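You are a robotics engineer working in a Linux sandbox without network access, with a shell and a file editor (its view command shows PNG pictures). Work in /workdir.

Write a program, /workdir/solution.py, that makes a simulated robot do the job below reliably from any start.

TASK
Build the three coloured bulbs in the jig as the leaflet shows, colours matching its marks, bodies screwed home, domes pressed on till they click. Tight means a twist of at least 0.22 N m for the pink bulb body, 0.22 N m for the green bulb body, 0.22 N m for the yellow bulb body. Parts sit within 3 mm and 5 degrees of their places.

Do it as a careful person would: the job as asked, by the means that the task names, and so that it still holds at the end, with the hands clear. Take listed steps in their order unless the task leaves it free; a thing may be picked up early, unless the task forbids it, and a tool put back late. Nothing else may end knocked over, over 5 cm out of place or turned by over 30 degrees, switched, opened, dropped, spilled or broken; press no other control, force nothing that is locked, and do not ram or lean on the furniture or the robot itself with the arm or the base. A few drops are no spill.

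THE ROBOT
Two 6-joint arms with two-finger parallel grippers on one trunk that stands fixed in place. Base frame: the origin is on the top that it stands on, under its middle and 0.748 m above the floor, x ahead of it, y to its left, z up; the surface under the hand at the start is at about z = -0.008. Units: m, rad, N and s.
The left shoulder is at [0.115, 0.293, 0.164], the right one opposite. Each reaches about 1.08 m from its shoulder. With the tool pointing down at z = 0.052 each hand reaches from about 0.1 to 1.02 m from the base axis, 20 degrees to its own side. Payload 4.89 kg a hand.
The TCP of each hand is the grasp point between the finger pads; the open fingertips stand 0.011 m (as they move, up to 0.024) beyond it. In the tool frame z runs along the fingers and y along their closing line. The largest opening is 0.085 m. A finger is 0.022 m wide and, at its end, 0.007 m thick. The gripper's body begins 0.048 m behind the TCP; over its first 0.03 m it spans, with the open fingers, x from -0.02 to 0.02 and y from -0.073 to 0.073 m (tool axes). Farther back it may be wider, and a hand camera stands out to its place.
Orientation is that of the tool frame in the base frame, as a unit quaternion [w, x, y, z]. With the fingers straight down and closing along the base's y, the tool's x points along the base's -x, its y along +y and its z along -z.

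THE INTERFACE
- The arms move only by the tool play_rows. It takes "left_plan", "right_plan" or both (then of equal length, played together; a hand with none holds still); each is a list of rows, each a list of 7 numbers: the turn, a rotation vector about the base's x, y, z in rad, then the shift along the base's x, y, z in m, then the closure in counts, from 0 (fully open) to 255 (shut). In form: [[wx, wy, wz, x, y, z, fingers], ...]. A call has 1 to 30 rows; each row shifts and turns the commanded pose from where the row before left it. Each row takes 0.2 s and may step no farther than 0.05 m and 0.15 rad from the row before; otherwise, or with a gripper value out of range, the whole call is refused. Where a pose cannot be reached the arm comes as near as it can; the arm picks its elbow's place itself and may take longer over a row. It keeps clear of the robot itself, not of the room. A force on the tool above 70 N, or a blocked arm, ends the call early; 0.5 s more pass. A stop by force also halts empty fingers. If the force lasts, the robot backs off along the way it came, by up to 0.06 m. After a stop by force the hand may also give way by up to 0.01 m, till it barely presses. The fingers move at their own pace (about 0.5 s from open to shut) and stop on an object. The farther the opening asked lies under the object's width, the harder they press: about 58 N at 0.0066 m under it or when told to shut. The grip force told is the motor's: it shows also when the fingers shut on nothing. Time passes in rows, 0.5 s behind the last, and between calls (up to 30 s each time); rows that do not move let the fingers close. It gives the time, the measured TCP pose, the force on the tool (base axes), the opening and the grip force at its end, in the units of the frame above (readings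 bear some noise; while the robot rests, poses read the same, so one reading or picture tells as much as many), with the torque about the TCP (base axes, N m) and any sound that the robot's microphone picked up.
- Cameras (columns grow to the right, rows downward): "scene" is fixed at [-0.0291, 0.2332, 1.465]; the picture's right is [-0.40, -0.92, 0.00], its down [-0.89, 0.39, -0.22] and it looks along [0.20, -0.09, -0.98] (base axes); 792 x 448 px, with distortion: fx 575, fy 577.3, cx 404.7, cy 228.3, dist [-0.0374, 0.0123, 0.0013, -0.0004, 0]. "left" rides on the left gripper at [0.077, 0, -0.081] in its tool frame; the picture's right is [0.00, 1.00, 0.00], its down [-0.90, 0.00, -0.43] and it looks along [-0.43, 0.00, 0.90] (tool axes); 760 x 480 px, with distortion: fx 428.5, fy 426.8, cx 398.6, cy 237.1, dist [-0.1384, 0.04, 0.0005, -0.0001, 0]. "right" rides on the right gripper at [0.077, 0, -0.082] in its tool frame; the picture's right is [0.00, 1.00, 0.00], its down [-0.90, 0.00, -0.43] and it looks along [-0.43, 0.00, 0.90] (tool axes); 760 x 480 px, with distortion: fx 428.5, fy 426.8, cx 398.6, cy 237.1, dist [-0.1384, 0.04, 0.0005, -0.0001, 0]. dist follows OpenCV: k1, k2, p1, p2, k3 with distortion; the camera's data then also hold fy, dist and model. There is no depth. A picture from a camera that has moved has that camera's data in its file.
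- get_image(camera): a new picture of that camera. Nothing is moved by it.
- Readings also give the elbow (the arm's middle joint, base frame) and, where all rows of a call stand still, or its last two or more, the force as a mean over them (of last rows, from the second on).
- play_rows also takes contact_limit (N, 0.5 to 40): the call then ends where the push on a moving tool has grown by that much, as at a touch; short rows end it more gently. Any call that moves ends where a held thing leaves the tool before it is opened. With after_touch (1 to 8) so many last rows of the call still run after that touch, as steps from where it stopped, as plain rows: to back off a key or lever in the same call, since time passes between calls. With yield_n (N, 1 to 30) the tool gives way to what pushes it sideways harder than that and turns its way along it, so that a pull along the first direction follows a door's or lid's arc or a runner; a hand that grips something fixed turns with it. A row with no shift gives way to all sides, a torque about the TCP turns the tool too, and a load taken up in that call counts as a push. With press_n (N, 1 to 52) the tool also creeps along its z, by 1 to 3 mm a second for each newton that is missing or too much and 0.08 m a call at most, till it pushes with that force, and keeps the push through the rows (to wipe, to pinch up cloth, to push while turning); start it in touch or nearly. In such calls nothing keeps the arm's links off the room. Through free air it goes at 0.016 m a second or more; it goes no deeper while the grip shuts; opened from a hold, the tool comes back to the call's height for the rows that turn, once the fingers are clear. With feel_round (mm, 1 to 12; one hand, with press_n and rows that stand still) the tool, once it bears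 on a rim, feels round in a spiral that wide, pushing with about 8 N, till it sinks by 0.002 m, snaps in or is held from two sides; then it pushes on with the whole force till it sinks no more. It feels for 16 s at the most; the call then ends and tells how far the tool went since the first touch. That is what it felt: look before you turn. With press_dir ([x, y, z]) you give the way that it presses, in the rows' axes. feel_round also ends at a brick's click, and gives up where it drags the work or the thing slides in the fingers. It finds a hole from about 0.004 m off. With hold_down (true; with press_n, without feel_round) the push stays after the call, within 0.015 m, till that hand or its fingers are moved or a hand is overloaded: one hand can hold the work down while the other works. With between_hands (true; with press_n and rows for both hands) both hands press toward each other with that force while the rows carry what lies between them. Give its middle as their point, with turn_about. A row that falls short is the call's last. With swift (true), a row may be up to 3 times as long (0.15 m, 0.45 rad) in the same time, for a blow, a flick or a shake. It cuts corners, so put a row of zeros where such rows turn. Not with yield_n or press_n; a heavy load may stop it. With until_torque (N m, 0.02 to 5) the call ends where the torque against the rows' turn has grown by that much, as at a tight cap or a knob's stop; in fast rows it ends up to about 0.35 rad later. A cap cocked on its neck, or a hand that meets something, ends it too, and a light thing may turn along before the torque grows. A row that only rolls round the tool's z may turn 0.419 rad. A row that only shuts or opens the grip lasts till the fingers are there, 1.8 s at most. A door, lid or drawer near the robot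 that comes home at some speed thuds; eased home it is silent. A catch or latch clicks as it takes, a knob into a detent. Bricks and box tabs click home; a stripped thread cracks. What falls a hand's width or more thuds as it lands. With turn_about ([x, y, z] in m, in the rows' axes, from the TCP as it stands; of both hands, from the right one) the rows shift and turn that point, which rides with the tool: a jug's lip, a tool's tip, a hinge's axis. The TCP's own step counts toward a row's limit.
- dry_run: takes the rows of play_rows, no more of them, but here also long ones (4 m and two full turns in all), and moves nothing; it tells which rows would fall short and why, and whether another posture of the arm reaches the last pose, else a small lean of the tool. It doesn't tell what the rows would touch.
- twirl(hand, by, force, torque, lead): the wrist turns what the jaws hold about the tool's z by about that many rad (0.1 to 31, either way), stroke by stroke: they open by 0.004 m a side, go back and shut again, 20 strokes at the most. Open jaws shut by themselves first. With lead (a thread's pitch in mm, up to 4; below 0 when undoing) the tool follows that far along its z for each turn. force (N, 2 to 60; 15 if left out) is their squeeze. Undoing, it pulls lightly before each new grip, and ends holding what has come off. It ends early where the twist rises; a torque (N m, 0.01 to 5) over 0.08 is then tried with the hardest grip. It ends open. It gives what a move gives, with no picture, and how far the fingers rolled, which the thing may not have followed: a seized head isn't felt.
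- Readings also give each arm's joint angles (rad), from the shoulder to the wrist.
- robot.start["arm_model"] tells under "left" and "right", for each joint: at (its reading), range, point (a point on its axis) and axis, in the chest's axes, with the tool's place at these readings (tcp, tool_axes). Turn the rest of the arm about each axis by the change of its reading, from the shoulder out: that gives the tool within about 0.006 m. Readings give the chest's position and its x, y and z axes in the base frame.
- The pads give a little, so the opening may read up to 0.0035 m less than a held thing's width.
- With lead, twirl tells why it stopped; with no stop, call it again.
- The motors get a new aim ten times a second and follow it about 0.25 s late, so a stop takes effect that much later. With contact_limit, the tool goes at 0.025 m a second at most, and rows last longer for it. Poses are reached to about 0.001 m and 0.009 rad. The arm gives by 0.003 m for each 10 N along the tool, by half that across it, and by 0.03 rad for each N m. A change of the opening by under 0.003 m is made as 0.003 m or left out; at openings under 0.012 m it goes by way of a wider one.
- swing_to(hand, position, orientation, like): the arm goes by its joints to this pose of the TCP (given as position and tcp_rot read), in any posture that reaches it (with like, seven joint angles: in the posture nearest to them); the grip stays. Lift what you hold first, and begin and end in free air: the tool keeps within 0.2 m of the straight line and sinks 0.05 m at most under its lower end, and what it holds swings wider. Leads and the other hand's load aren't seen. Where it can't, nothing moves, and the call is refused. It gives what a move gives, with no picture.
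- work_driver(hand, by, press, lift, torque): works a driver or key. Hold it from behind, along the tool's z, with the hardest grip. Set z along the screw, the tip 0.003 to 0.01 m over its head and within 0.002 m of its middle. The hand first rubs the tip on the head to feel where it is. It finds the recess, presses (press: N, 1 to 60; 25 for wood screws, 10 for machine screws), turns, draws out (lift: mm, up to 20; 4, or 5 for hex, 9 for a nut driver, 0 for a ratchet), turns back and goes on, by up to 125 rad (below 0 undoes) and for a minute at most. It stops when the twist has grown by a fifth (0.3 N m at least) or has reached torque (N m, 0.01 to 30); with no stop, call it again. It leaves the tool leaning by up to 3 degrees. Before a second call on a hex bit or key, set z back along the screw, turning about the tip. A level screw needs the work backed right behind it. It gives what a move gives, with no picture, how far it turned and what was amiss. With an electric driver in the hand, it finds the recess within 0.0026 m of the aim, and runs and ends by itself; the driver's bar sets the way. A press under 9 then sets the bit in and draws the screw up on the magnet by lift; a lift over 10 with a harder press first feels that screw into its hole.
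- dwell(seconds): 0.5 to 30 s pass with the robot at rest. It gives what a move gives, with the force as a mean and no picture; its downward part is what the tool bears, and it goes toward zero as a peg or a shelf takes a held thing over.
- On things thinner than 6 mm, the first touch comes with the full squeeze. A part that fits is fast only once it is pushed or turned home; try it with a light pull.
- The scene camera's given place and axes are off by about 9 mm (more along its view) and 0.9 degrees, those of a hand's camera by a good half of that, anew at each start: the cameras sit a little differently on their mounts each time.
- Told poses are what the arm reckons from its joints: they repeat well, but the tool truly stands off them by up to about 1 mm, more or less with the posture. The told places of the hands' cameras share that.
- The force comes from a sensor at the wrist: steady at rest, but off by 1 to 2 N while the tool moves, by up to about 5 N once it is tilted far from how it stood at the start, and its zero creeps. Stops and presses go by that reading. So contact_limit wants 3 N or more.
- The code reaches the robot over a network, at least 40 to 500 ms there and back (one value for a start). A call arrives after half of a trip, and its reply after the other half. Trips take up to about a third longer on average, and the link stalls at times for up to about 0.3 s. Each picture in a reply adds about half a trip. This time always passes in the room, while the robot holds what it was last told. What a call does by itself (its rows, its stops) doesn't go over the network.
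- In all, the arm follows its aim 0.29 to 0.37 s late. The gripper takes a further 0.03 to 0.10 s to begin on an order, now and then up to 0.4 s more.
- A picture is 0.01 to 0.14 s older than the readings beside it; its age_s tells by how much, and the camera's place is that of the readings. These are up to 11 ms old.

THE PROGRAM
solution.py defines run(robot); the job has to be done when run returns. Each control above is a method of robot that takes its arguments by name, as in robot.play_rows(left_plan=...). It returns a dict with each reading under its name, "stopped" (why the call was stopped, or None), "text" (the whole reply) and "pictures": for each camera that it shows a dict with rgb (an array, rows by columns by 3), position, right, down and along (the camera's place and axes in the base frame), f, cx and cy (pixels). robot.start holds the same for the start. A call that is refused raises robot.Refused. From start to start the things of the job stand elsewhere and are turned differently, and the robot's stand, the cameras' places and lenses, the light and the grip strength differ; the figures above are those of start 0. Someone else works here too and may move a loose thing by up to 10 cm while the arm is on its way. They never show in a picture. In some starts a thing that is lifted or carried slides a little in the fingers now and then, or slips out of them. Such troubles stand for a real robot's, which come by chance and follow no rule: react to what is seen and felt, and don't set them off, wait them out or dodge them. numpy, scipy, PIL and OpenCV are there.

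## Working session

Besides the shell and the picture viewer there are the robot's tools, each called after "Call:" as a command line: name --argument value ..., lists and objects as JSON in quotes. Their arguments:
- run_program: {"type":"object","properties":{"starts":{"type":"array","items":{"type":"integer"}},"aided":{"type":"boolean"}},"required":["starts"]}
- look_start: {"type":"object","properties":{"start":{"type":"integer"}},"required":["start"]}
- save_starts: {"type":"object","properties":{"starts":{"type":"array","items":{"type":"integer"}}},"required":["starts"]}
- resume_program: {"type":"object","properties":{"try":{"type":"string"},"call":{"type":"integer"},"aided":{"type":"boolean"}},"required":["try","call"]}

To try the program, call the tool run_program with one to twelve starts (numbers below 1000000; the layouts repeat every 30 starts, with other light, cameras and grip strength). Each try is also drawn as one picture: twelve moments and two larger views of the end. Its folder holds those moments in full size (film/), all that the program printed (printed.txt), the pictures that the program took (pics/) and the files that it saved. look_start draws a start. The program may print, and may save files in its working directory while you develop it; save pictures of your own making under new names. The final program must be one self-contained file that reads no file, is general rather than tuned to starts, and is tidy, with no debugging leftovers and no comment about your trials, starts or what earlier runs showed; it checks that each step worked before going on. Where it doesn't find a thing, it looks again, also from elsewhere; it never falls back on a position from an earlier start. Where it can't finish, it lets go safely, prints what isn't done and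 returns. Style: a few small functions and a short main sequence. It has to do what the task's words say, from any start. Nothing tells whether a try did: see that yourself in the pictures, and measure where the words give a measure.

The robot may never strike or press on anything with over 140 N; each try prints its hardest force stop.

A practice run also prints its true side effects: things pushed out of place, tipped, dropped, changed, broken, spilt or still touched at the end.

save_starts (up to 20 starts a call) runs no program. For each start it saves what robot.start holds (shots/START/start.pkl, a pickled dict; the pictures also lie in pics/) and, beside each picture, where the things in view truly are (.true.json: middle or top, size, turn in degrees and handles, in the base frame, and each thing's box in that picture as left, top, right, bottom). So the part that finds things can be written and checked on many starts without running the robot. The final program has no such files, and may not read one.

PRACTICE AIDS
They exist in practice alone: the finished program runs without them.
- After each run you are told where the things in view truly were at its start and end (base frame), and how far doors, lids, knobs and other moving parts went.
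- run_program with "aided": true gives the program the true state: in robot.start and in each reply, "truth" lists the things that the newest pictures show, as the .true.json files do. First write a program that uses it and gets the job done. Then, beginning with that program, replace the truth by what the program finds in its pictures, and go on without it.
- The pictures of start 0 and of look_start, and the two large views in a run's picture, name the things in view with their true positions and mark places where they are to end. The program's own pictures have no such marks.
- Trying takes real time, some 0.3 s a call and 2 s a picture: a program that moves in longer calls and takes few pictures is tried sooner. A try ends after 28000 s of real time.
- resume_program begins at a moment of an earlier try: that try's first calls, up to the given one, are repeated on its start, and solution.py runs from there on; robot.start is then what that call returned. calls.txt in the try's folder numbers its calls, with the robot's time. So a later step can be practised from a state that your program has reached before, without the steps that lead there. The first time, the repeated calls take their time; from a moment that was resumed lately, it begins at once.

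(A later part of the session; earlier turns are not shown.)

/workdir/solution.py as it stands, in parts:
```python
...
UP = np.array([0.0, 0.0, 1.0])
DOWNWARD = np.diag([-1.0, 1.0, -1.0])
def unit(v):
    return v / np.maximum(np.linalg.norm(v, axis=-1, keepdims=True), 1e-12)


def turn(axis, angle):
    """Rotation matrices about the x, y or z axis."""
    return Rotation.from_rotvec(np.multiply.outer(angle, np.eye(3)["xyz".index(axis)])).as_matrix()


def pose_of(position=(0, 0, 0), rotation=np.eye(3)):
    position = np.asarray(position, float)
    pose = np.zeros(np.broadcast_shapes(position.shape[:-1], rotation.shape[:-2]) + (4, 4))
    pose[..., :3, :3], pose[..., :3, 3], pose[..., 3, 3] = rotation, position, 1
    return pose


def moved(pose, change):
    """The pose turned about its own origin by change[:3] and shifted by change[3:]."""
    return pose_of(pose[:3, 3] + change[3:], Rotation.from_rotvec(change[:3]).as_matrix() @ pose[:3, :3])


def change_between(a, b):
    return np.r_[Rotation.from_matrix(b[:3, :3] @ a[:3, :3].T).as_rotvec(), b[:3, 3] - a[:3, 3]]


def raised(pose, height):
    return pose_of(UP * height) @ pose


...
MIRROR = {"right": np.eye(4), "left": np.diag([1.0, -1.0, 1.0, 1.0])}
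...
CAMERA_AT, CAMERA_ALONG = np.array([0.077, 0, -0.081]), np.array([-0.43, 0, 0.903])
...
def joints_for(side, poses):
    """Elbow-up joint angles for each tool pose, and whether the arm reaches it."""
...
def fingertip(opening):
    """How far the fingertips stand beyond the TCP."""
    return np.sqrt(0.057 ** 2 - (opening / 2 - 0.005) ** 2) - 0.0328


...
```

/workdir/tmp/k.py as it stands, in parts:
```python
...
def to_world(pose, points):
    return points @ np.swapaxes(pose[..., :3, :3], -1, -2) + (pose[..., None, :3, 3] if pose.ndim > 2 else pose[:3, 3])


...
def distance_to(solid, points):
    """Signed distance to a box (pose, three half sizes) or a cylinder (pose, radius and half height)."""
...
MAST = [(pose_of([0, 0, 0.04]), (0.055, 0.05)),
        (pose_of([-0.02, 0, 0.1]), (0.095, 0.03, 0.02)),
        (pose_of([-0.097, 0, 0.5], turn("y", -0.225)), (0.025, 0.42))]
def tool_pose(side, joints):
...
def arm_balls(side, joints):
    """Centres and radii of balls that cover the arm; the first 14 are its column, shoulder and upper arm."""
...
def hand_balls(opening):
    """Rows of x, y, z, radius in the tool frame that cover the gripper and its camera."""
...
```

```bash
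cd /workdir; cut -c1-220 runs/011*/printed.txt | sed 's/ *$//' | head; cat src/00*.py src/10*.py src/20*.py > tmp/k.py; cat > drytest.py <<'E'
import sys; sys.path.insert(0,'tmp')
from k import *
import pickle,re,glob,collections
np.set_printoptions(precision=2,suppress=True,linewidth=170)
out=pickle.load(open(glob.glob('runs/011*/**/dry.pkl',recursive=True)[0],'rb'))
print(collections.Counter(re.sub(r'[-\d.,]+ ?','',t)[:110] for q,t in out).most_common(8))
park=np.array([-2.75,-.35,1.95,1.6,1.571,0]); home=np.array([0,-.2,1.9,1.7,1.571,0])
def gap(A,ra,B,rb): return (np.linalg.norm(A[:,:,None]-B[:,None],axis=-1)-ra[:,None]-rb).min((1,2))
def comps(Q):
    C,R=arm_balls('right',Q); B=hand_balls(.085); Hc=to_world(tool_pose('right',Q),B[:,:3]); O,RO=arm_balls('left',park[None])
    A=np.concatenate([C,Hc],1); RA=np.r_[R,B[:,3]]; nf=len(B)-9
    return np.stack([gap(Hc[:,:nf],B[:nf,3],C[:,:14],R[:14]),gap(Hc[:,nf:-3],B[nf:-3,3],C[:,:14],R[:14]),gap(Hc[:,-3:],B[-3:,3],C[:,:14],R[:14]),gap(C[:,-7:],R[-7:],C[:,:14],R[:14]),gap(Hc,B[:,3],C[:,17:25],R[17:25]),gap(A,RA,O,RO),np.min([(distance_to(m,A)-RA).min(1) for m in MAST],0)],1)*1000
good=[];bad=[]
for q,t in out:
    Q=np.linspace(home,q,31); c=comps(Q); m=re.search(r'row (\d+)',t)
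    if m: i=int(m.group(1)); bad.append((c[i].min(),c[i].argmin(),c[i-1].min(),Q[i],t[t.find('('):][:60]))
    else: good.append(c.min(0))
good=np.array(good); print(len(good),'good min',good.min(0))
for k in range(7): print(k,np.sort([b[0] for b in bad if b[1]==k])[::-1][:14].round())
for b in sorted(bad,key=lambda b:-b[0])[:8]: print(b)
E
python3 drytest.py
```

```text
None [0.002, -0.199, 0.0, 1.901, 1.7, 1.571, 0.002] [0.4644, 0.2857, 0.2879]
None [-2.754, -0.351, 0.0, 1.951, 1.599, 1.567, -0.002] [-0.2089, 0.6754, 0.3093]
None [0.0, -0.201, 0.0, 1.899, 1.698, 1.571, -0.002] [0.4642, -0.286, 0.2887]
done
[('every row is in reach', 325), ("right hand would fall short: row (row : the arm would meet the robot's body; short by m and rad; no clear post", 143), ('right hand would fall short: row (row : the arm would meet the other arm; short by m and rad; no clear posture', 23), ("right hand would fall short: row (row : the arm would meet the robot's body; short by m and rad; another postu", 8), ('right hand would fall short: row (row : the arm would meet the other arm; short by m and rad; another posture ', 1)]
325 good min [  3.59  39.97   1.01  10.17  -2.12 -20.74 -31.9 ]
0 [22. 20. 19. 19. 19. 19. 19. 19. 18. 18. 18. 17. 17. 17.]
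1 []
2 [ 6.  5.  5.  4.  4.  3.  2. -1. -1. -4. -4. -7. -7. -8.]
3 [14. 14. 13. 12. 12.  8.]
4 [11.]
5 [ 10.   5.   5.   4.   2.  -0.  -2.  -4.  -4.  -7.  -7.  -8. -10. -10.]
6 [  4.   4.  -1.  -2.  -4.  -5.  -5.  -7. -10. -10. -11. -11. -12. -13.]
(np.float64(22.0459744955592), np.int64(0), np.float64(32.643112052289645), array([-1.42, -0.39,  2.4 ,  1.28,  1.8 , -0.19]), "(row 25: the arm would meet the robot's body; short by 0.005")
(np.float64(20.43129989422457), np.int64(0), np.float64(27.923866275789187), array([ 0.16, -0.84,  2.66,  1.82,  1.57,  1.73]), "(row 27: the arm would meet the robot's body; short by 0.003")
(np.float64(19.49346636935194), np.int64(0), np.float64(29.866205234589728), array([-1.4 , -0.09,  2.62,  1.85,  2.07,  2.37]), "(row 27: the arm would meet the robot's body; short by 0.012")
(np.float64(19.090708074733953), np.int64(0), np.float64(28.83899682910093), array([-1.37, -0.54,  2.56,  1.55,  1.92, -0.57]), "(row 29: the arm would meet the robot's body; short by 0.005")
(np.float64(19.003828044963047), np.int64(0), np.float64(31.407091886451397), array([-1.23, -0.81,  2.47,  1.48,  1.67,  1.88]), "(row 21: the arm would meet the robot's body; short by 0.006")
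(np.float64(18.937620038307234), np.int64(0), np.float64(26.787501454424213), array([-1.18, -0.52,  2.54,  1.58,  1.45, -2.23]), "(row 23: the arm would meet the robot's body; short by 0.004")
(np.float64(18.892356481965077), np.int64(0), np.float64(28.966377074222034), array([-2.37, -0.92,  2.56,  1.64,  1.57,  1.37]), "(row 26: the arm would meet the robot's body; short by 0.009")
(np.float64(18.836401302921107), np.int64(0), np.float64(28.34186745382318), array([-2.08, -0.84,  2.57,  1.6 ,  1.79, -0.86]), "(row 25: the arm would meet the robot's body; short by 0.01 ")
```

```bash
cd /workdir
cat > src/15_parts.py <<'E'
# ---------------------------------------------------------------- the parts

COLOURS = ("pink", "green", "yellow")


@dataclass(frozen=True, eq=False)
class Kind:
    """A turned part. Its outline lists radius and height in mm and the finish from there on, outside first."""
    name: str
    outline: tuple
    grip_width: float = 0.0
    tip_height: float = 0.0     # of the fingertips over the part's foot
    seat: float = 0.0           # of the placed part's foot over the table
    entry: float = 0.0          # how far over its seat the part is still free

    @property
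    def corners(self):
        return np.array([corner[:2] for corner in self.outline]) / 1000

    @property
    def radius(self):
        return self.corners[:, 0].max()

    @property
    def height(self):
        return self.corners[:, 1].max()


BODY = Kind("bulb body", ((0, 0, "dull"), (10.5, 0, "dull"), (12.5, 3, "dull"), (12.5, 17, "pale"), (16.5, 34, "pale"),
                          (28, 50, "own"), (28, 62, "white"), (20, 62, "pale"), (20, 55, "pale"), (11, 36, "pale"),
                          (11, 26, "pale"), (0, 26, "")), 0.0555, 0.044, 0.0276, 0.019)
DRIVER = Kind("bulb driver", ((0, 0, "blue"), (8.7, 0, "blue"), (9.6, 1, "blue"), (9.6, 26, "blue"), (8.7, 27, "blue"),
                              (6, 27, "pale"), (6, 44, "dull"), (6, 48, "pale"), (6, 51, "pale"), (4.5, 53, "pale"),
                              (0, 53, "")), 0.012, 0.035, 0.048, 0.04)
SINK = Kind("heat sink", ((6.2, 0, "white"), (19, 0, "dull"), (19, 6, "white"), (22.5, 6, "dull"), (22.5, 13.8, "white"),
                          (21.4, 15, "white"), (6.2, 15, "dull"), (6.2, 0, "")), 0.0455, 0.0075, 0.0781, 0.027)
DISC = Kind("light disc", ((6.2, 0, "own"), (20, 0, "own"), (20, 2, "own"), (10, 2, "pale"), (10, 12, "white"),
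                           (6.2, 12, "dull"), (6.2, 0, "")), 0.0192, 0.0035, 0.093, 0.012)
DOME = Kind("bulb dome", ((26.5, 0, "own"), (28.3, 0, "own"), (28.3, 12, "own"), (27, 22, "own"), (21.5, 33.5, "own"),
                          (12.5, 40.5, "own"), (0, 42.5, "own"), (0, 40, "own"), (20, 32, "own"), (26.5, 12, "own"),
                          (26.5, 0, "")), 0.0555, 0.003, 0.0837, 0.026)


@dataclass(eq=False)
class Thing:
    kind: Kind
    colour: str
    pose: np.ndarray            # origin in the middle of the foot, z along the axis
    score: float = 0.0

    @property
    def middle(self):
        return to_world(self.pose, UP * self.kind.height / 2)

    def solids(self):
        """A stack of three cylinders that covers the thing."""
        radii, heights = self.kind.corners.T
        levels = np.linspace(0, self.kind.height, 4)
        wide = [radii[(heights > a - 0.009) & (heights < b + 0.007)].max() for a, b in zip(levels, levels[1:])]
        return [(self.pose @ pose_of(UP * (a + levels[1] / 2)), (r, levels[1] / 2)) for a, r in zip(levels, wide)]

    def hull(self):
        """Points on the outside."""
        angles = np.arange(12) * np.pi / 6
        return to_world(self.pose, np.array([(r * np.cos(a), r * np.sin(a), h) for r, h in self.kind.corners[1:7] for a in angles]))


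E
cat > src/50_hand.py <<'E'
# ---------------------------------------------------------------- moving a hand

WIDE = 0.085
PARKED = np.array([-2.75, -0.35, 1.95, 1.6, np.pi / 2, 0])


class Trouble(Exception):
    """A step did not work."""


def gap(centres, radii, other_centres, other_radii):
    apart = np.linalg.norm(centres[:, :, None] - other_centres[:, None], axis=-1)
    return (apart - radii[:, None] - other_radii).min((1, 2))


class Hand:
    def __init__(self, bench, side):
        self.bench, self.side = bench, side
        self.aim, self.free_moves = self.pose, 1
        self.closure, self.load = 0.0, None
        self.camera_error = np.zeros(6)

    def read(self, name):
        return np.array(self.bench.reading[f"{self.side}_{name}"])

    @property
    def pose(self):
        return pose_of(self.read("position"), Rotation.from_quat(np.roll(self.read("tcp_rot"), -1)).as_matrix())

    @property
    def other(self):
        return next(hand for hand in self.bench.hands if hand is not self)

    def balls(self, poses, opening):
        centres, radii = arm_balls(self.side, joints_for(self.side, poses)[0])
        hand = hand_balls(opening)
        return np.concatenate([centres, to_world(poses, hand[:, :3])], 1), np.r_[radii, hand[:, 3]]

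    def clearance(self, poses, opening, load=None, ignore=None, other_at=None):
        """Room left round the arm, the hand and its load at each pose; below zero where the pose can't be taken."""
        room = np.full(len(poses), -1.0)
        usable = joints_for(self.side, poses)[1]
        if not usable.any():
            return room
        other_at = tool_pose(self.other.side, PARKED) if other_at is None else other_at
        centres, radii = self.balls(poses[usable], opening)
        gaps = [gap(centres[:, 25:], radii[25:], centres[:, :14], radii[:14]) - 0.02,
                gap(centres[:, -3:], radii[-3:], centres[:, 17:25], radii[17:25]) - 0.015,
                gap(centres[:, 6:], radii[6:], *self.other.balls(other_at[None], WIDE)) - 0.012]
        centres, radii = centres[:, 6:], radii[6:] + 0.008 * (radii[6:] > 0.024)
        gaps.append(np.where((centres[..., 2] - radii).min(1) > self.bench.table + 0.001, 1.0, -1.0))
        if load is not None:
            carried = to_world(poses[usable], load.hull())
            centres, radii = np.concatenate([centres, carried], 1), np.r_[radii, np.full(carried.shape[1], 0.002)]
        gaps += [(distance_to(solid, centres) - radii).min(1) for solid in self.bench.solids(ignore)]
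        room[usable] = np.min(gaps, 0)
        return room

    def play(self, poses, **options):
        """Run through the poses, one a row. Returns False if the move was stopped early."""
        for first in range(0, len(poses), 30):
            part = [self.aim, *poses[first:first + 30]]
            rows = [[*map(float, change_between(a, b)), self.closure] for a, b in zip(part, part[1:])]
            self.bench.reading = self.bench.robot.play_rows(**{f"{self.side}_plan": rows}, **options)
            stopped = self.bench.reading["stopped"]
            # Rows count from the commanded pose, which is not told: it is averaged from the measured ones.
            miss = change_between(part[-1], self.pose)
            upset = stopped or "press_n" in options or "yield_n" in options or np.linalg.norm(miss * [0.1, 0.1, 0.1, 1, 1, 1]) > 0.0015
            self.free_moves = 0 if upset else min(self.free_moves + 1, 5)
            self.aim = moved(part[-1], miss / max(self.free_moves, 1))
            if stopped:
                return False
        return True

    def slide(self, pose, step=0.025, **options):
        """Move in a straight line."""
        change = change_between(self.aim, pose)
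        count = int(max(np.linalg.norm(change[:3]) / 0.14, np.linalg.norm(change[3:]) / step)) + 1
        return self.play([moved(self.aim, change * (i + 1) / count) for i in range(count)], **options)

    def open_to(self, width):
        self.closure = float(np.clip(255 * (1 - width / WIDE), 0, 255))
        self.play([self.aim])

    def sweep(self, stops):
        """Poses, a row apart, that join the stops with the joints turning evenly and the height changing evenly."""
        joints, poses = joints_for(self.side, np.array(stops))[0], []
        for a, b, start, end in zip(joints, joints[1:], stops, stops[1:]):
            rough = tool_pose(self.side, np.linspace(a, b, 9))
            changes = np.array([change_between(p, q) for p, q in zip(rough, rough[1:])]).reshape(-1, 2, 3)
            count = int(8 * (np.linalg.norm(changes, axis=2) / [0.135, 0.038]).max()) + 2
            leg = tool_pose(self.side, np.linspace(a, b, count))
            leg[:, 2, 3] = np.linspace(start[2, 3], end[2, 3], count)
            poses += list(leg[1:])
        return np.array(poses)

    def routes(self, goal):
        """Lists of stops from here to the goal, the low and direct ones first."""
        here = self.aim
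        yield [here, goal]
        middle = joints_for(self.side, np.array([here, goal]))[0].mean(0)
        folded = tool_pose(self.side, [middle[0], *PARKED[1:5], middle[5]])
        heights = sorted({max(h, here[2, 3], goal[2, 3]) for h in (0.11, 0.14, 0.17, 0.21, 0.26, 0.33, 0.42)})
        for detour in ([], [folded]):
            for height in heights:
                for back in (lambda p: raised(p, height - p[2, 3]), lambda p: p @ pose_of(UP * (p[2, 3] - height))):
                    yield [here, back(here), *detour, back(goal), goal]
        yield [here, folded, goal]

    def travel(self, goal):
        """Go to the pose on a way that is clear of everything known."""
        def room(poses):
            return self.clearance(poses, float(self.read("opening")), self.load, other_at=self.other.pose)
        ends = np.array([self.aim, goal])
        tight = room(ends) - 0.003
        for margin in (0.015, 0.003):
            for stops in self.routes(goal):
                if not joints_for(self.side, np.array(stops[1:]))[1].all():
                    continue
                poses = self.sweep(stops)
                halves = np.array([moved(a, change_between(a, b) / 2) for a, b in zip([self.aim, *poses], poses)])
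                tested = np.concatenate([poses, halves])
                away = np.linalg.norm(tested[:, None, :3, 3] - ends[:, :3, 3], axis=2)
                if (room(tested) >= np.minimum(margin, (tight + 0.1 * np.maximum(away - 0.04, 0)).min(1))).all():
                    return self.arrive(poses)
        raise Trouble(f"the {self.side} arm finds no clear way")

    def arrive(self, poses):
        if not self.play(poses) or np.linalg.norm(self.pose[:3, 3] - poses[-1][:3, 3]) > 0.006:
            raise Trouble(f"the {self.side} hand did not arrive: {self.bench.reading['stopped']}")

    def park(self):
        rest = tool_pose(self.side, PARKED)
        if np.linalg.norm(self.pose[:3, 3] - rest[:3, 3]) > 0.02:
            self.travel(rest)


def viewpoint(point, heading, distance, tilt=0.0):
    """Tool pose whose camera looks at the point, facing the heading; a tilt of 0.44 looks straight down."""
    rotation = turn("z", heading) @ turn("y", tilt) @ DOWNWARD
    return pose_of(point - rotation @ (CAMERA_AT + CAMERA_ALONG * distance), rotation)


E
cat > tmp/t_survey.py <<'E'
class Bench:
    def __init__(s,robot):
        s.robot=robot; s.reading=robot.start; s.table=-0.005; s.loose=[]; s.fixed=[(pose_of([.72,0,.1]),(.17,.5,.165)),(pose_of([.38,0,.03]),(.2,.7,.04))]
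        s.hands=[Hand(s,'left'),Hand(s,'right')]
    def solids(s,ignore=None): return MAST+s.fixed+[x for t in s.loose if t is not ignore for x in t.solids()]
SURVEY=[(.33,-.05,60,.45,.15),(.12,-.12,150,.43,.1),(.50,-.2,20,.45,.1),(.22,-.36,150,.44,.1),(.46,-.52,-10,.45,.25),(.24,-.58,100,.44,.15)]
def vp(side,x,y,h,d,t):
    return MIRROR[side]@viewpoint(np.array([x,y,0]),np.radians(h),d,t)@MIRROR[side]
KN={'body':BODY,'driver':DRIVER,'sink':SINK,'disc':DISC,'dome':DOME}
def truth(r):
    out=[]
    for t in r['truth']:
        k=KN.get(t['name'].split()[-1])
        if k: out.append(Thing(k,t['name'].split()[0],pose_of(np.array(t['centre'])-UP*k.height/2),t['tilt']))
    return out
def run(robot):
    b=Bench(robot)
    for h in b.hands: h.slide(raised(h.aim,.36-h.aim[2,3]))
    for h in b.hands[::-1]:
        h.other.park()
        for v in SURVEY:
            h.travel(vp(h.side,*v)); r=robot.get_image(camera=h.side)
    if 'truth' not in r: return
    b.loose=truth(r); lf=[t for t in r['truth']+robot.start['truth'] if t['name']=='leaflet'][0]; b.table=lf['foot_top_z'][0]
    ym=np.mean([t.middle[1] for t in truth(robot.start)])
    b.loose+= [t for t in truth(robot.start) if all(np.linalg.norm(t.middle-u.middle)>.02 for u in b.loose)]
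    b.fixed=[(pose_of([.345,ym,0.02]),(.12,.25,.025)),(pose_of(lf['centre'],turn('z',np.radians(lf['yaw']))),np.array(lf['size'])/2)]
    done={}
    for h in b.hands:
        h.other.park()
        for t in list(b.loose):
            if t.score or done.get(id(t)) or sum(done.values())>=8 or t.pose[2,3]>b.table+.003: continue
            k=t.kind; op=min(WIDE,k.grip_width+.025); gh=k.tip_height+fingertip(k.grip_width)
            G=pose_of(t.pose[:3,3]+UP*gh,turn('z',np.arange(24)*np.pi/12)@DOWNWARD)
            c=np.minimum(h.clearance(G,op,ignore=t),h.clearance(raised(G,.12),op,ignore=t))
            if c.max()<.008: continue
            g=G[c.argmax()]; done[id(t)]=1
            try:
                h.open_to(op); h.travel(raised(g,.1))
                def now(p):
                    r=robot.get_image(camera=h.side); c=[u for u in truth(r) if u.kind is k and u.colour==t.colour]
                    return min(c,key=lambda u:np.linalg.norm(u.middle-p)) if c else None
                u=now(t.middle)
                if u is None or np.linalg.norm(u.middle-t.middle)>.002: print('MOVED',k.name,t.middle,u and (u.middle,u.score),b.reading['t']); t.pose=t.pose if u is None else u.pose; continue
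                h.slide(raised(g,.04)); 
                if not h.slide(g,.005,contact_limit=6): print('bump',k.name); h.slide(raised(g,.1)); continue
                h.open_to(0); o0=float(h.read('opening')); b.loose.remove(t); b.loose.append(t)
                off=t.middle-h.pose[:3,3]; log=[]
                for i,z in enumerate((.06,.12,.06,.12,.03)):
                    ok=h.slide(raised(g,z),.01)
                    c=[u for u in truth(b.reading) if u.kind is k and u.colour==t.colour]; u=min(c,key=lambda u:np.linalg.norm(u.middle[:2]-t.middle[:2]))
                    log.append((((u.middle-h.pose[:3,3]-off)@g[:3,:3]*1000).round().astype(int).tolist(),u.score,float(h.read('opening'))))
                    if not ok: print('STOP',b.reading['stopped'],b.reading.get('heard')); break
                big=max(max(map(abs,l[0]))+l[1] for l in log)>2
                print(b.reading['t'],h.side,k.name,o0,float(h.read('finger_force')),log if big else '')
                if big: robot.get_image(camera=h.side)
                if ok: h.slide(raised(g,-.003),.003,contact_limit=4)
                h.open_to(op); h.slide(raised(g,.12))
                if big: u=now(t.middle); print('   after',u and (u.middle-t.middle,u.score))
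            except Trouble as e: print('TROUBLE',e)
    print(' '*3000)
E
cat src/00*.py src/1*.py src/20*.py src/50*.py tmp/t_survey.py > solution.py
cat > fake.py <<'E'
import pickle,numpy as np,sys
from scipy.spatial.transform import Rotation
class Fake:
    class Refused(Exception): pass
    def __init__(s,n):
        s.start=pickle.load(open(f'/workdir/shots/{n}/start.pkl','rb')); s.st={k:v for k,v in s.start.items() if k!='pictures'}; s.rows=0
    def play_rows(s,**k):
        for side in ('left','right'):
            for r in k.get(side+'_plan',[]):
                assert np.linalg.norm(r[:3])<=.15 and np.linalg.norm(r[3:6])<=.05,r
                s.st[side+'_position']=list(np.array(s.st[side+'_position'])+r[3:6]); s.rows+=1
                s.st[side+'_tcp_rot']=list((Rotation.from_rotvec(r[:3])*Rotation.from_quat(s.st[side+'_tcp_rot'],scalar_first=True)).as_quat(scalar_first=True))
        return dict(s.st)
    def get_image(s,camera): print(camera,np.round(s.st[camera+'_position'],3),s.rows); return {}
E
time python3 -c "
import solution,fake
solution.run(fake.Fake(0))"
```

```text
right [ 0.297 -0.108  0.339] 44
right [ 0.186 -0.158  0.317] 56
right [ 0.422 -0.229  0.335] 73Traceback (most recent call last):
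  File "<string>", line 3, in <module>
    solution.run(fake.Fake(0))
    ~~~~~~~~~~~~^^^^^^^^^^^^^^
  File "/workdir/solution.py", line 369, in run
    h.travel(vp(h.side,*v)); r=robot.get_image(camera=h.side)
    ~~~~~~~~^^^^^^^^^^^^^^^
  File "/workdir/solution.py", line 330, in travel
    raise Trouble(f"the {self.side} arm finds no clear way")
solution.Trouble: the right arm finds no clear way

real	0m0.375s
user	0m0.480s
sys	0m0.056s
```

```bash
cd /workdir && cat > cover.py <<'E'
from solution import *
import fake,itertools
b=Bench(fake.Fake(0)); h=b.hands[1]
g=np.array([(x,y,0.01) for x in np.arange(-.1,.67,.02) for y in np.arange(-.68,.681,.02)])
def want(p):
    r=np.hypot(p[0]-.06,abs(p[1])-.42)
    return r>.12 and np.hypot(p[0],p[1])>.085 and not (p[0]<0 and abs(p[1])<.08) and not(p[0]<.05 and abs(p[1])>.55) and np.hypot(p[0]-.28,p[1]*.62)<.5
g=g[[want(p) for p in g]]; mir=[np.argmin(np.linalg.norm(g-p*[1,-1,1],axis=1)) for p in g]
C=[];V=[]
for x,y,hd,t in itertools.product(np.arange(-.1,.56,.05),np.arange(-.65,.26,.05),range(-180,180,30),(0,.3)):
    T=viewpoint(np.array([x,y,0]),np.radians(hd),.45,t)
    if h.clearance(T[None],.085)[0]<.03: continue
    c=to_world(T,CAMERA_AT); d=(g-c)@T[:3,:3]; z=d@CAMERA_ALONG; u=d[:,1]/z; v=d@np.array([-.903,0,-.43])/z
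    ok=(abs(u)<.8)&(abs(v)<.48)&((v<.1)|(abs(u)<.25))&(np.linalg.norm(d,axis=1)<.56)&(np.linalg.norm((g-c)[:,:2],axis=1)<.85*c[2])
    B,R=h.balls(T[None],.085); O,RO=h.other.balls(tool_pose('left',PARKED)[None],.085)
    B=np.vstack([B[0,:25],O[0,:14],[[0,0,.03],[.04,0,.1],[-.04,0,.1]]]); R=np.r_[R[:25],RO[:14],.055,.04,.04]
    e=unit(g-c); s=np.clip(e@(B-c).T,0,np.linalg.norm(g-c,axis=1)[:,None])
    ok&=(np.linalg.norm(c+e[:,None]*s[...,None]-B,axis=2)-R>.012).all(1)
    C.append((round(x,2),round(y,2),hd,t)); V.append(ok.astype(int)+ok[mir])
V=np.array(V); print(len(C),len(g))
f=lambda n:(n>=1).sum(-1)*1.0+(n>=2).sum(-1)*.15+(n>=3).sum(-1)*.02
for N in (6,7):
    S=[]
    for i in range(N): S.append(f(V[S].sum(0)+V).argmax())
    for it in range(6):
        for i in range(N): S[i]=f(V[S].sum(0)-V[S[i]]+V).argmax()
    n=V[S].sum(0); print(N,(n==0).sum(),(n==1).sum(),g[(n==0)&(g[:,1]<0)][:,:2].round(2).tolist())
    for s in S: print('  ',[float(v) for v in C[s]],joints_for('right',viewpoint(np.array([*C[s][:2],0]),np.radians(C[s][2]),.45,C[s][3])[None])[0].round(1))
E
python3 cover.py
```

```text
3827 2225
6 2 148 [[0.0, -0.54]]
   [0.4, -0.15, 120.0, 0.3] [[ 0.5 -0.2  1.7  1.6  1.9 -1.6]]
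   [0.15, 0.1, 30.0, 0.3] [[1.1 0.1 1.4 1.3 1.4 0.5]]
   [0.35, -0.5, 90.0, 0.3] [[-0.6 -0.6  2.   1.6  1.8 -2.2]]
   [0.5, 0.25, -180.0, 0.3] [[ 0.9  0.7  0.7  1.6  1.8 -2.3]]
   [0.0, 0.25, 0.0, 0.3] [[1.4 0.4 1.1 1.4 1.3 1.4]]
   [0.4, -0.55, -60.0, 0.3] [[-0.8 -0.2  1.7  1.2  1.5  0.3]]
7 0 73 []
   [0.35, -0.5, 120.0, 0.3] [[-0.7 -0.7  2.1  1.7  1.7 -2.8]]
   [0.35, -0.1, 90.0, 0.3] [[ 0.6 -0.1  1.6  1.4  1.8 -0.9]]
   [0.35, -0.5, 90.0, 0.3] [[-0.6 -0.6  2.   1.6  1.8 -2.2]]
   [0.5, -0.15, -180.0, 0.3] [[ 0.3 -0.1  1.8  2.   1.7 -2.8]]
   [0.05, 0.25, 0.0, 0.0] [[1.6 0.4 1.1 1.5 1.6 1.6]]
   [0.4, -0.5, -60.0, 0.3] [[-0.7 -0.3  1.8  1.2  1.5  0.3]]
   [0.1, 0.15, 30.0, 0.3] [[1.2 0.2 1.3 1.3 1.4 0.7]]
```

```bash
cd /workdir && sed -i 's/^SURVEY=.*/SURVEY=[(.4,-.55,-60,.45,.3),(.35,-.5,100,.45,.3),(.5,-.15,180,.45,.3),(.35,-.1,90,.45,.3),(.5,-.05,0,.47,.1),(.15,.1,30,.45,.3),(0,.25,0,.45,.3)]/' tmp/t_survey.py; cat src/00*.py src/1*.py src/20*.py src/50*.py tmp/t_survey.py > solution.py; python3 -c "
import solution,fake
solution.run(fake.Fake(0))" | tail -3
```

```text
left [0.41  0.05  0.354] 293
left [ 0.137 -0.092  0.345] 302
left [-0.015 -0.25   0.345] 309
```

Call:
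run_program --starts '[1,2,3,5,7,8]' --aided true

```text
start 1: the program ran to its end; ended at 292 s after 123 calls; force stops 0; side effects: none; picture: runs/012_start1/film.png
truly, at the start (base frame, m): bulb driver middle [0.531, 0.182, 0.023], turned -2.0 degrees; heat sink middle [0.216, 0.163, 0.004], turned -90.0 degrees; pink light disc middle [0.219, -0.051, 0.003], turned 107.0 degrees; bulb driver middle [0.447, 0.191, 0.023], turned 24.0 degrees; heat sink middle [0.259, 0.255, 0.004], turned -59.0 degrees; green light disc middle [0.476, -0.217, 0.003], turned -22.0 degrees; bulb driver middle [0.165, 0.089, 0.023], turned -64.0 degrees; heat sink middle [0.528, 0.118, 0.004], turned -40.0 degrees; yellow light disc middle [0.169, -0.356, 0.003], turned -44.0 degrees; pink bulb body middle [0.362, 0.189, 0.028], turned 6.0 degrees; pink bulb dome middle [0.589, -0.288, 0.018], turned -21.0 degrees; green bulb body middle [0.133, -0.009, 0.028], turned -127.0 degrees; green bulb dome middle [0.389, -0.202, 0.018], turned -99.0 degrees; yellow bulb body middle [0.476, -0.026, 0.028], turned -61.0 degrees; yellow bulb dome middle [0.322, -0.442, 0.018], turned -16.0 degrees; leaflet middle [0.704, 0.035, 0.13], turned -84.0 degrees
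truly, at the end (base frame, m): bulb driver middle [0.531, 0.182, 0.023], turned -3.0 degrees; heat sink middle [0.216, 0.163, 0.004], turned -90.0 degrees; pink light disc middle [0.219, -0.051, 0.003], turned 107.0 degrees; bulb driver middle [0.447, 0.191, 0.023], turned 24.0 degrees; heat sink middle [0.26, 0.255, 0.004], turned -55.0 degrees; green light disc middle [0.476, -0.217, 0.003], turned -22.0 degrees; bulb driver middle [0.165, 0.089, 0.023], turned -64.0 degrees; heat sink middle [0.528, 0.118, 0.004], turned -39.0 degrees; yellow light disc middle [0.169, -0.356, 0.003], turned -44.0 degrees; pink bulb body middle [0.362, 0.189, 0.028], turned 6.0 degrees; pink bulb dome middle [0.59, -0.288, 0.018], turned -20.0 degrees; green bulb body middle [0.134, -0.008, 0.028], turned -128.0 degrees; green bulb dome middle [0.389, -0.202, 0.018], turned -99.0 degrees; yellow bulb body middle [0.476, -0.026, 0.028], turned -61.0 degrees; yellow bulb dome middle [0.322, -0.442, 0.018], turned -16.0 degrees; flex spool middle [0.731, -0.58, 0.027], turned -49.0 degrees

start 2: the program ran to its end; ended at 318 s after 145 calls; force stops 0; side effects: none; picture: runs/012_start2/film.png
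truly, at the start (base frame, m): bulb driver middle [0.096, 0.198, 0.023], turned 8.0 degrees; heat sink middle [0.384, 0.364, 0.004], turned 117.0 degrees; pink light disc middle [0.343, 0.004, 0.002], turned -103.0 degrees; bulb driver middle [0.277, 0.625, 0.023], turned -102.0 degrees; heat sink middle [0.222, 0.419, 0.004], turned 170.0 degrees; green light disc middle [0.144, -0.303, 0.002], turned -176.0 degrees; bulb driver middle [0.537, 0.48, 0.023], turned -42.0 degrees; yellow light disc middle [0.058, -0.088, 0.002], turned -122.0 degrees; pink bulb dome middle [0.382, -0.166, 0.017], turned 131.0 degrees; green bulb body middle [0.254, -0.051, 0.027], turned 102.0 degrees; green bulb dome middle [0.497, 0.164, 0.017], turned 70.0 degrees; yellow bulb body middle [0.494, 0.344, 0.027], turned 152.0 degrees; yellow bulb dome middle [0.44, -0.06, 0.017], turned 178.0 degrees; leaflet middle [0.659, 0.153, 0.129], turned -90.0 degrees
truly, at the end (base frame, m): bulb driver middle [0.095, 0.198, 0.023], turned 8.0 degrees; heat sink middle [0.384, 0.364, 0.004], turned 117.0 degrees; pink light disc middle [0.343, 0.004, 0.002], turned -103.0 degrees; bulb driver middle [0.277, 0.625, 0.023], turned -102.0 degrees; heat sink middle [0.222, 0.419, 0.004], turned 170.0 degrees; green light disc middle [0.144, -0.303, 0.002], turned -176.0 degrees; bulb driver middle [0.537, 0.48, 0.023], turned -42.0 degrees; heat sink middle [0.13, 0.529, 0.004], turned -46.0 degrees; yellow light disc middle [0.058, -0.088, 0.002], turned -122.0 degrees; pink bulb body middle [0.079, 0.271, 0.027], turned 46.0 degrees; pink bulb dome middle [0.347, -0.13, 0.017], turned 131.0 degrees; green bulb body middle [0.254, -0.051, 0.027], turned 102.0 degrees; green bulb dome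 middle [0.497, 0.163, 0.017], turned 71.0 degrees; yellow bulb body middle [0.494, 0.344, 0.027], turned 152.0 degrees; yellow bulb dome middle [0.44, -0.06, 0.017], turned 178.0 degrees

start 3: the program ran to its end; ended at 357 s after 153 calls; force stops 0; side effects: none; picture: runs/012_start3/film.png
truly, at the start (base frame, m): bulb driver middle [0.304, 0.41, 0.024], turned 115.0 degrees; heat sink middle [0.345, 0.312, 0.005], turned 15.0 degrees; pink light disc middle [0.282, -0.387, 0.003], turned 28.0 degrees; bulb driver middle [0.203, 0.042, 0.024], turned -57.0 degrees; green light disc middle [0.467, -0.094, 0.003], turned -64.0 degrees; bulb driver middle [0.285, 0.354, 0.024], turned 84.0 degrees; heat sink middle [0.476, 0.209, 0.005], turned -40.0 degrees; yellow light disc middle [0.349, -0.146, 0.003], turned 89.0 degrees; pink bulb body middle [0.148, 0.119, 0.028], turned 174.0 degrees; pink bulb dome middle [0.325, -0.255, 0.018], turned 161.0 degrees; green bulb body middle [0.176, -0.051, 0.028], turned -163.0 degrees; green bulb dome middle [0.592, -0.241, 0.018], turned 106.0 degrees; yellow bulb dome middle [0.194, -0.167, 0.018], turned -6.0 degrees; leaflet middle [0.689, 0.138, 0.13], turned -85.0 degrees
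truly, at the end (base frame, m): heat sink middle [0.414, 0.292, 0.005], turned 9.0 degrees; pink light disc middle [0.281, -0.388, 0.003], turned 28.0 degrees; bulb driver middle [0.204, 0.042, 0.024], turned -58.0 degrees; green light disc middle [0.467, -0.094, 0.003], turned -64.0 degrees; heat sink middle [0.476, 0.209, 0.005], turned -40.0 degrees; yellow light disc middle [0.349, -0.146, 0.003], turned 89.0 degrees; pink bulb dome middle [0.325, -0.255, 0.018], turned 161.0 degrees; green bulb body middle [0.176, -0.051, 0.028], turned -173.0 degrees; green bulb dome middle [0.592, -0.241, 0.018], turned 106.0 degrees; yellow bulb body middle [0.132, 0.277, 0.028], turned -89.0 degrees; yellow bulb dome middle [0.194, -0.167, 0.018], turned -7.0 degrees

start 5: the program ran to its end; ended at 298 s after 138 calls; force stops 0; side effects: none; picture: runs/012_start5/film.png
truly, at the start (base frame, m): bulb driver middle [0.518, 0.156, 0.019], turned 166.0 degrees; heat sink middle [0.291, 0.428, 0.0], turned -80.0 degrees; pink light disc middle [0.176, -0.18, -0.001], turned 71.0 degrees; bulb driver middle [0.399, 0.365, 0.019], turned -67.0 degrees; heat sink middle [0.157, 0.299, 0.0], turned -101.0 degrees; green light disc middle [0.2, -0.108, -0.001], turned -135.0 degrees; bulb driver middle [0.331, 0.267, 0.019], turned -4.0 degrees; heat sink middle [0.451, 0.29, 0.0], turned 168.0 degrees; yellow light disc middle [0.218, -0.361, -0.001], turned -33.0 degrees; pink bulb body middle [0.239, 0.004, 0.024], turned -132.0 degrees; pink bulb dome middle [0.474, -0.168, 0.014], turned 168.0 degrees; green bulb body middle [0.366, -0.141, 0.024], turned 45.0 degrees; green bulb dome middle [0.363, -0.297, 0.014], turned -166.0 degrees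; yellow bulb body middle [0.189, 0.194, 0.024], turned -77.0 degrees; yellow bulb dome middle [0.486, -0.314, 0.014], turned -9.0 degrees; leaflet middle [0.678, -0.093, 0.125], turned -89.0 degrees
truly, at the end (base frame, m): bulb driver middle [0.518, 0.156, 0.019], turned 169.0 degrees; heat sink middle [0.291, 0.428, 0.0], turned -80.0 degrees; pink light disc middle [0.176, -0.179, -0.001], turned 70.0 degrees; bulb driver middle [0.399, 0.365, 0.019], turned -68.0 degrees; heat sink middle [0.157, 0.299, 0.0], turned -101.0 degrees; green light disc middle [0.2, -0.108, -0.001], turned -135.0 degrees; bulb driver middle [0.331, 0.267, 0.019], turned -4.0 degrees; heat sink middle [0.451, 0.291, 0.0], turned 168.0 degrees; yellow light disc middle [0.218, -0.361, -0.001], turned -36.0 degrees; pink bulb body middle [0.239, 0.004, 0.024], turned -132.0 degrees; green bulb body middle [0.366, -0.141, 0.024], turned 45.0 degrees; green bulb dome middle [0.364, -0.297, 0.014], turned -166.0 degrees; yellow bulb body middle [0.189, 0.194, 0.024], turned -76.0 degrees; yellow bulb dome middle [0.486, -0.314, 0.014], turned -9.0 degrees

start 7: the program crashed; ended at 288 s after 133 calls; force stops 0; side effects: none; picture: runs/012_start7/film.png
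truly, at the start (base frame, m): bulb driver middle [0.025, 0.277, 0.019], turned -12.0 degrees; heat sink middle [0.446, 0.287, 0.0], turned 27.0 degrees; pink light disc middle [0.432, -0.136, -0.002], turned 96.0 degrees; bulb driver middle [0.332, 0.378, 0.019], turned 81.0 degrees; heat sink middle [0.176, 0.375, 0.0], turned 11.0 degrees; green light disc middle [0.124, -0.103, -0.002], turned -57.0 degrees; bulb driver middle [0.351, 0.493, 0.019], turned -139.0 degrees; heat sink middle [0.453, 0.061, 0.0], turned 157.0 degrees; yellow light disc middle [0.447, -0.243, -0.002], turned -147.0 degrees; pink bulb body middle [0.111, -0.007, 0.023], turned -125.0 degrees; pink bulb dome middle [0.278, -0.168, 0.013], turned -174.0 degrees; green bulb body middle [0.317, -0.274, 0.023], turned 2.0 degrees; green bulb dome middle [0.186, -0.207, 0.013], turned 29.0 degrees; yellow bulb body middle [0.149, 0.179, 0.023], turned 17.0 degrees; yellow bulb dome middle [0.28, -0.418, 0.013], turned 19.0 degrees; leaflet middle [0.636, -0.007, 0.125], turned -78.0 degrees
truly, at the end (base frame, m): bulb driver middle [0.025, 0.277, 0.019], turned -12.0 degrees; pink light disc middle [0.432, -0.136, -0.002], turned 96.0 degrees; heat sink middle [0.176, 0.375, 0.0], turned 11.0 degrees; yellow light disc middle [0.447, -0.243, -0.002], turned -147.0 degrees; pink bulb body middle [0.111, -0.007, 0.023], turned -125.0 degrees; pink bulb dome middle [0.278, -0.168, 0.013], turned -174.0 degrees; green bulb body middle [0.316, -0.274, 0.023], turned 2.0 degrees; green bulb dome middle [0.186, -0.207, 0.013], turned 30.0 degrees; yellow bulb body middle [0.148, 0.18, 0.023], turned 18.0 degrees; yellow bulb dome middle [0.28, -0.418, 0.013], turned 19.0 degrees; flex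 spool middle [0.707, -0.479, 0.022], turned -46.0 degrees
103.4 left bulb driver 0.012 45.1 
132.3 left light disc 0.0188 44.7 
161.8 left bulb driver 0.012 44.7 
197.1 left bulb body 0.0556 44.8 
223.7 left bulb dome 0.0464 41.4 
252.9 left bulb body 0.0556 44.7 
282.2 left bulb dome 0.0472 40.2 
Traceback (most recent call last):
  File "solution.py", line 377, in run
    h.other.park()
    ~~~~~~~~~~~~^^
  File "solution.py", line 339, in park
    self.travel(rest)
    ~~~~~~~~~~~^^^^^^
  File "solution.py", line 330, in travel
    raise Trouble(f"the {self.side} arm finds no clear way")
<run_path>.Trouble: the left arm finds no clear way

start 8: the program ran to its end; ended at 278 s after 136 calls; force stops 0; side effects: none; picture: runs/012_start8/film.png
truly, at the start (base frame, m): bulb driver middle [0.381, 0.032, 0.02], turned 82.0 degrees; heat sink middle [0.481, 0.066, 0.001], turned -133.0 degrees; pink light disc middle [0.139, -0.559, 0.0], turned -152.0 degrees; bulb driver middle [0.185, -0.046, 0.02], turned -175.0 degrees; heat sink middle [0.075, 0.091, 0.001], turned -98.0 degrees; green light disc middle [0.197, -0.343, 0.0], turned -143.0 degrees; bulb driver middle [0.129, 0.135, 0.02], turned 18.0 degrees; heat sink middle [0.178, 0.305, 0.001], turned 90.0 degrees; yellow light disc middle [0.405, -0.547, 0.0], turned 172.0 degrees; pink bulb body middle [0.515, -0.183, 0.025], turned 175.0 degrees; pink bulb dome middle [0.204, -0.474, 0.015], turned -153.0 degrees; green bulb body middle [0.169, -0.24, 0.025], turned -98.0 degrees; green bulb dome middle [0.358, -0.435, 0.015], turned 67.0 degrees; yellow bulb body middle [0.244, 0.098, 0.025], turned -134.0 degrees; yellow bulb dome middle [0.459, -0.373, 0.015], turned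 -68.0 degrees; leaflet middle [0.702, -0.113, 0.126], turned -93.0 degrees
truly, at the end (base frame, m): bulb driver middle [0.381, 0.032, 0.02], turned 82.0 degrees; heat sink middle [0.481, 0.065, 0.001], turned -128.0 degrees; pink light disc middle [0.139, -0.559, 0.0], turned -152.0 degrees; bulb driver middle [0.185, -0.046, 0.02], turned -175.0 degrees; heat sink middle [0.075, 0.091, 0.001], turned -99.0 degrees; green light disc middle [0.197, -0.343, 0.0], turned -143.0 degrees; bulb driver middle [0.129, 0.135, 0.02], turned 18.0 degrees; heat sink middle [0.178, 0.305, 0.001], turned 90.0 degrees; yellow light disc middle [0.405, -0.547, 0.0], turned 172.0 degrees; pink bulb body middle [0.516, -0.183, 0.025], turned 176.0 degrees; pink bulb dome middle [0.204, -0.474, 0.015], turned -153.0 degrees; green bulb body middle [0.169, -0.24, 0.025], turned -98.0 degrees; green bulb dome middle [0.358, -0.435, 0.015], turned 67.0 degrees; yellow bulb body middle [0.244, 0.098, 0.025], turned -134.0 degrees; yellow bulb dome middle [0.459, -0.373, 0.015], turned -68.0 degrees
```

```bash
cd /workdir; for d in $(ls runs | tail -6); do echo $d; cut -c1-260 runs/$d/printed.txt | sed 's/ *$//' ; done
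```

```text
012_start1
107.5 left bulb driver 0.012 82.4
137.1 left bulb driver 0.012 82.6
169.1 left heat sink 0.0455 81.7
203.0 left bulb body 0.0552 82.1
253.3 right heat sink 0.0437 82.7
285.0 right bulb dome 0.0536 82.3

012_start2
107.5 left bulb driver 0.012 71.5
140.9 left light disc 0.0181 71.8
173.3 left bulb driver 0.012 71.9
bump bulb dome
214.7 left bulb dome 0.0468 66.2
240.8 left bulb body 0.0547 71.3
287.0 right bulb driver 0.012 71.7
312.1 right bulb body 0.0545 71.6

012_start3
119.8 left bulb driver 0.012 77.7
147.4 left heat sink 0.0 60.5 [([-37, 61, 60], 0, 0.0), ([-37, 62, 119], 0, 0.0), ([-37, 61, 60], 0, 0.0), ([-37, 62, 120], 0, 0.0), ([-37, 61, 30], 0, 0.0)]
   after (array([ 0.069, -0.02 ,  0.   ]), 0)
181.8 left light disc 0.0188 77.4
212.7 left bulb driver 0.012 78.4
243.2 left bulb driver 0.012 77.4
272.9 left bulb body 0.0552 77.9
301.3 left bulb body 0.0556 69.5
333.8 left bulb dome 0.048 72.2

012_start5
105.0 left bulb driver 0.012 44.9
133.3 left light disc 0.018 44.9
163.0 left bulb driver 0.012 44.9
190.0 left heat sink 0.0436 44.8
STOP stopped in row 9 (left hand): the held thing left the tool; the commanded pose is now the measured one None
222.0 left light disc 0.018 36.5 [([0, 0, 0], 0, 0.018), ([0, 0, 0], 0, 0.018), ([0, 0, 0], 0, 0.018), ([-1, -1, 0], 0, 0.018), ([0, 0, 30], 0, 0.0)]
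   after (array([0., 0., 0.]), 0)
253.6 left bulb dome 0.0512 39.2
282.6 left bulb body 0.054 44.5
TROUBLE the right arm finds no clear way

012_start7
103.4 left bulb driver 0.012 45.1
132.3 left light disc 0.0188 44.7
161.8 left bulb driver 0.012 44.7
197.1 left bulb body 0.0556 44.8
223.7 left bulb dome 0.0464 41.4
252.9 left bulb body 0.0556 44.7
282.2 left bulb dome 0.0472 40.2
Traceback (most recent call last):
  File "solution.py", line 377, in run
    h.other.park()
    ~~~~~~~~~~~~^^
  File "solution.py", line 339, in park
    self.travel(rest)
    ~~~~~~~~~~~^^^^^^
  File "solution.py", line 330, in travel
    raise Trouble(f"the {self.side} arm finds no clear way")
<run_path>.Trouble: the left arm finds no clear way
012_start8
103.9 left heat sink 0.0436 59.4
132.7 left bulb driver 0.012 59.8
158.1 left heat sink 0.0436 59.3
182.1 left bulb driver 0.0116 60.2
209.8 left bulb body 0.0543 59.4
235.5 left bulb body 0.0553 59.9
262.6 left bulb body 0.0556 59.3
TROUBLE the right arm finds no clear way
```

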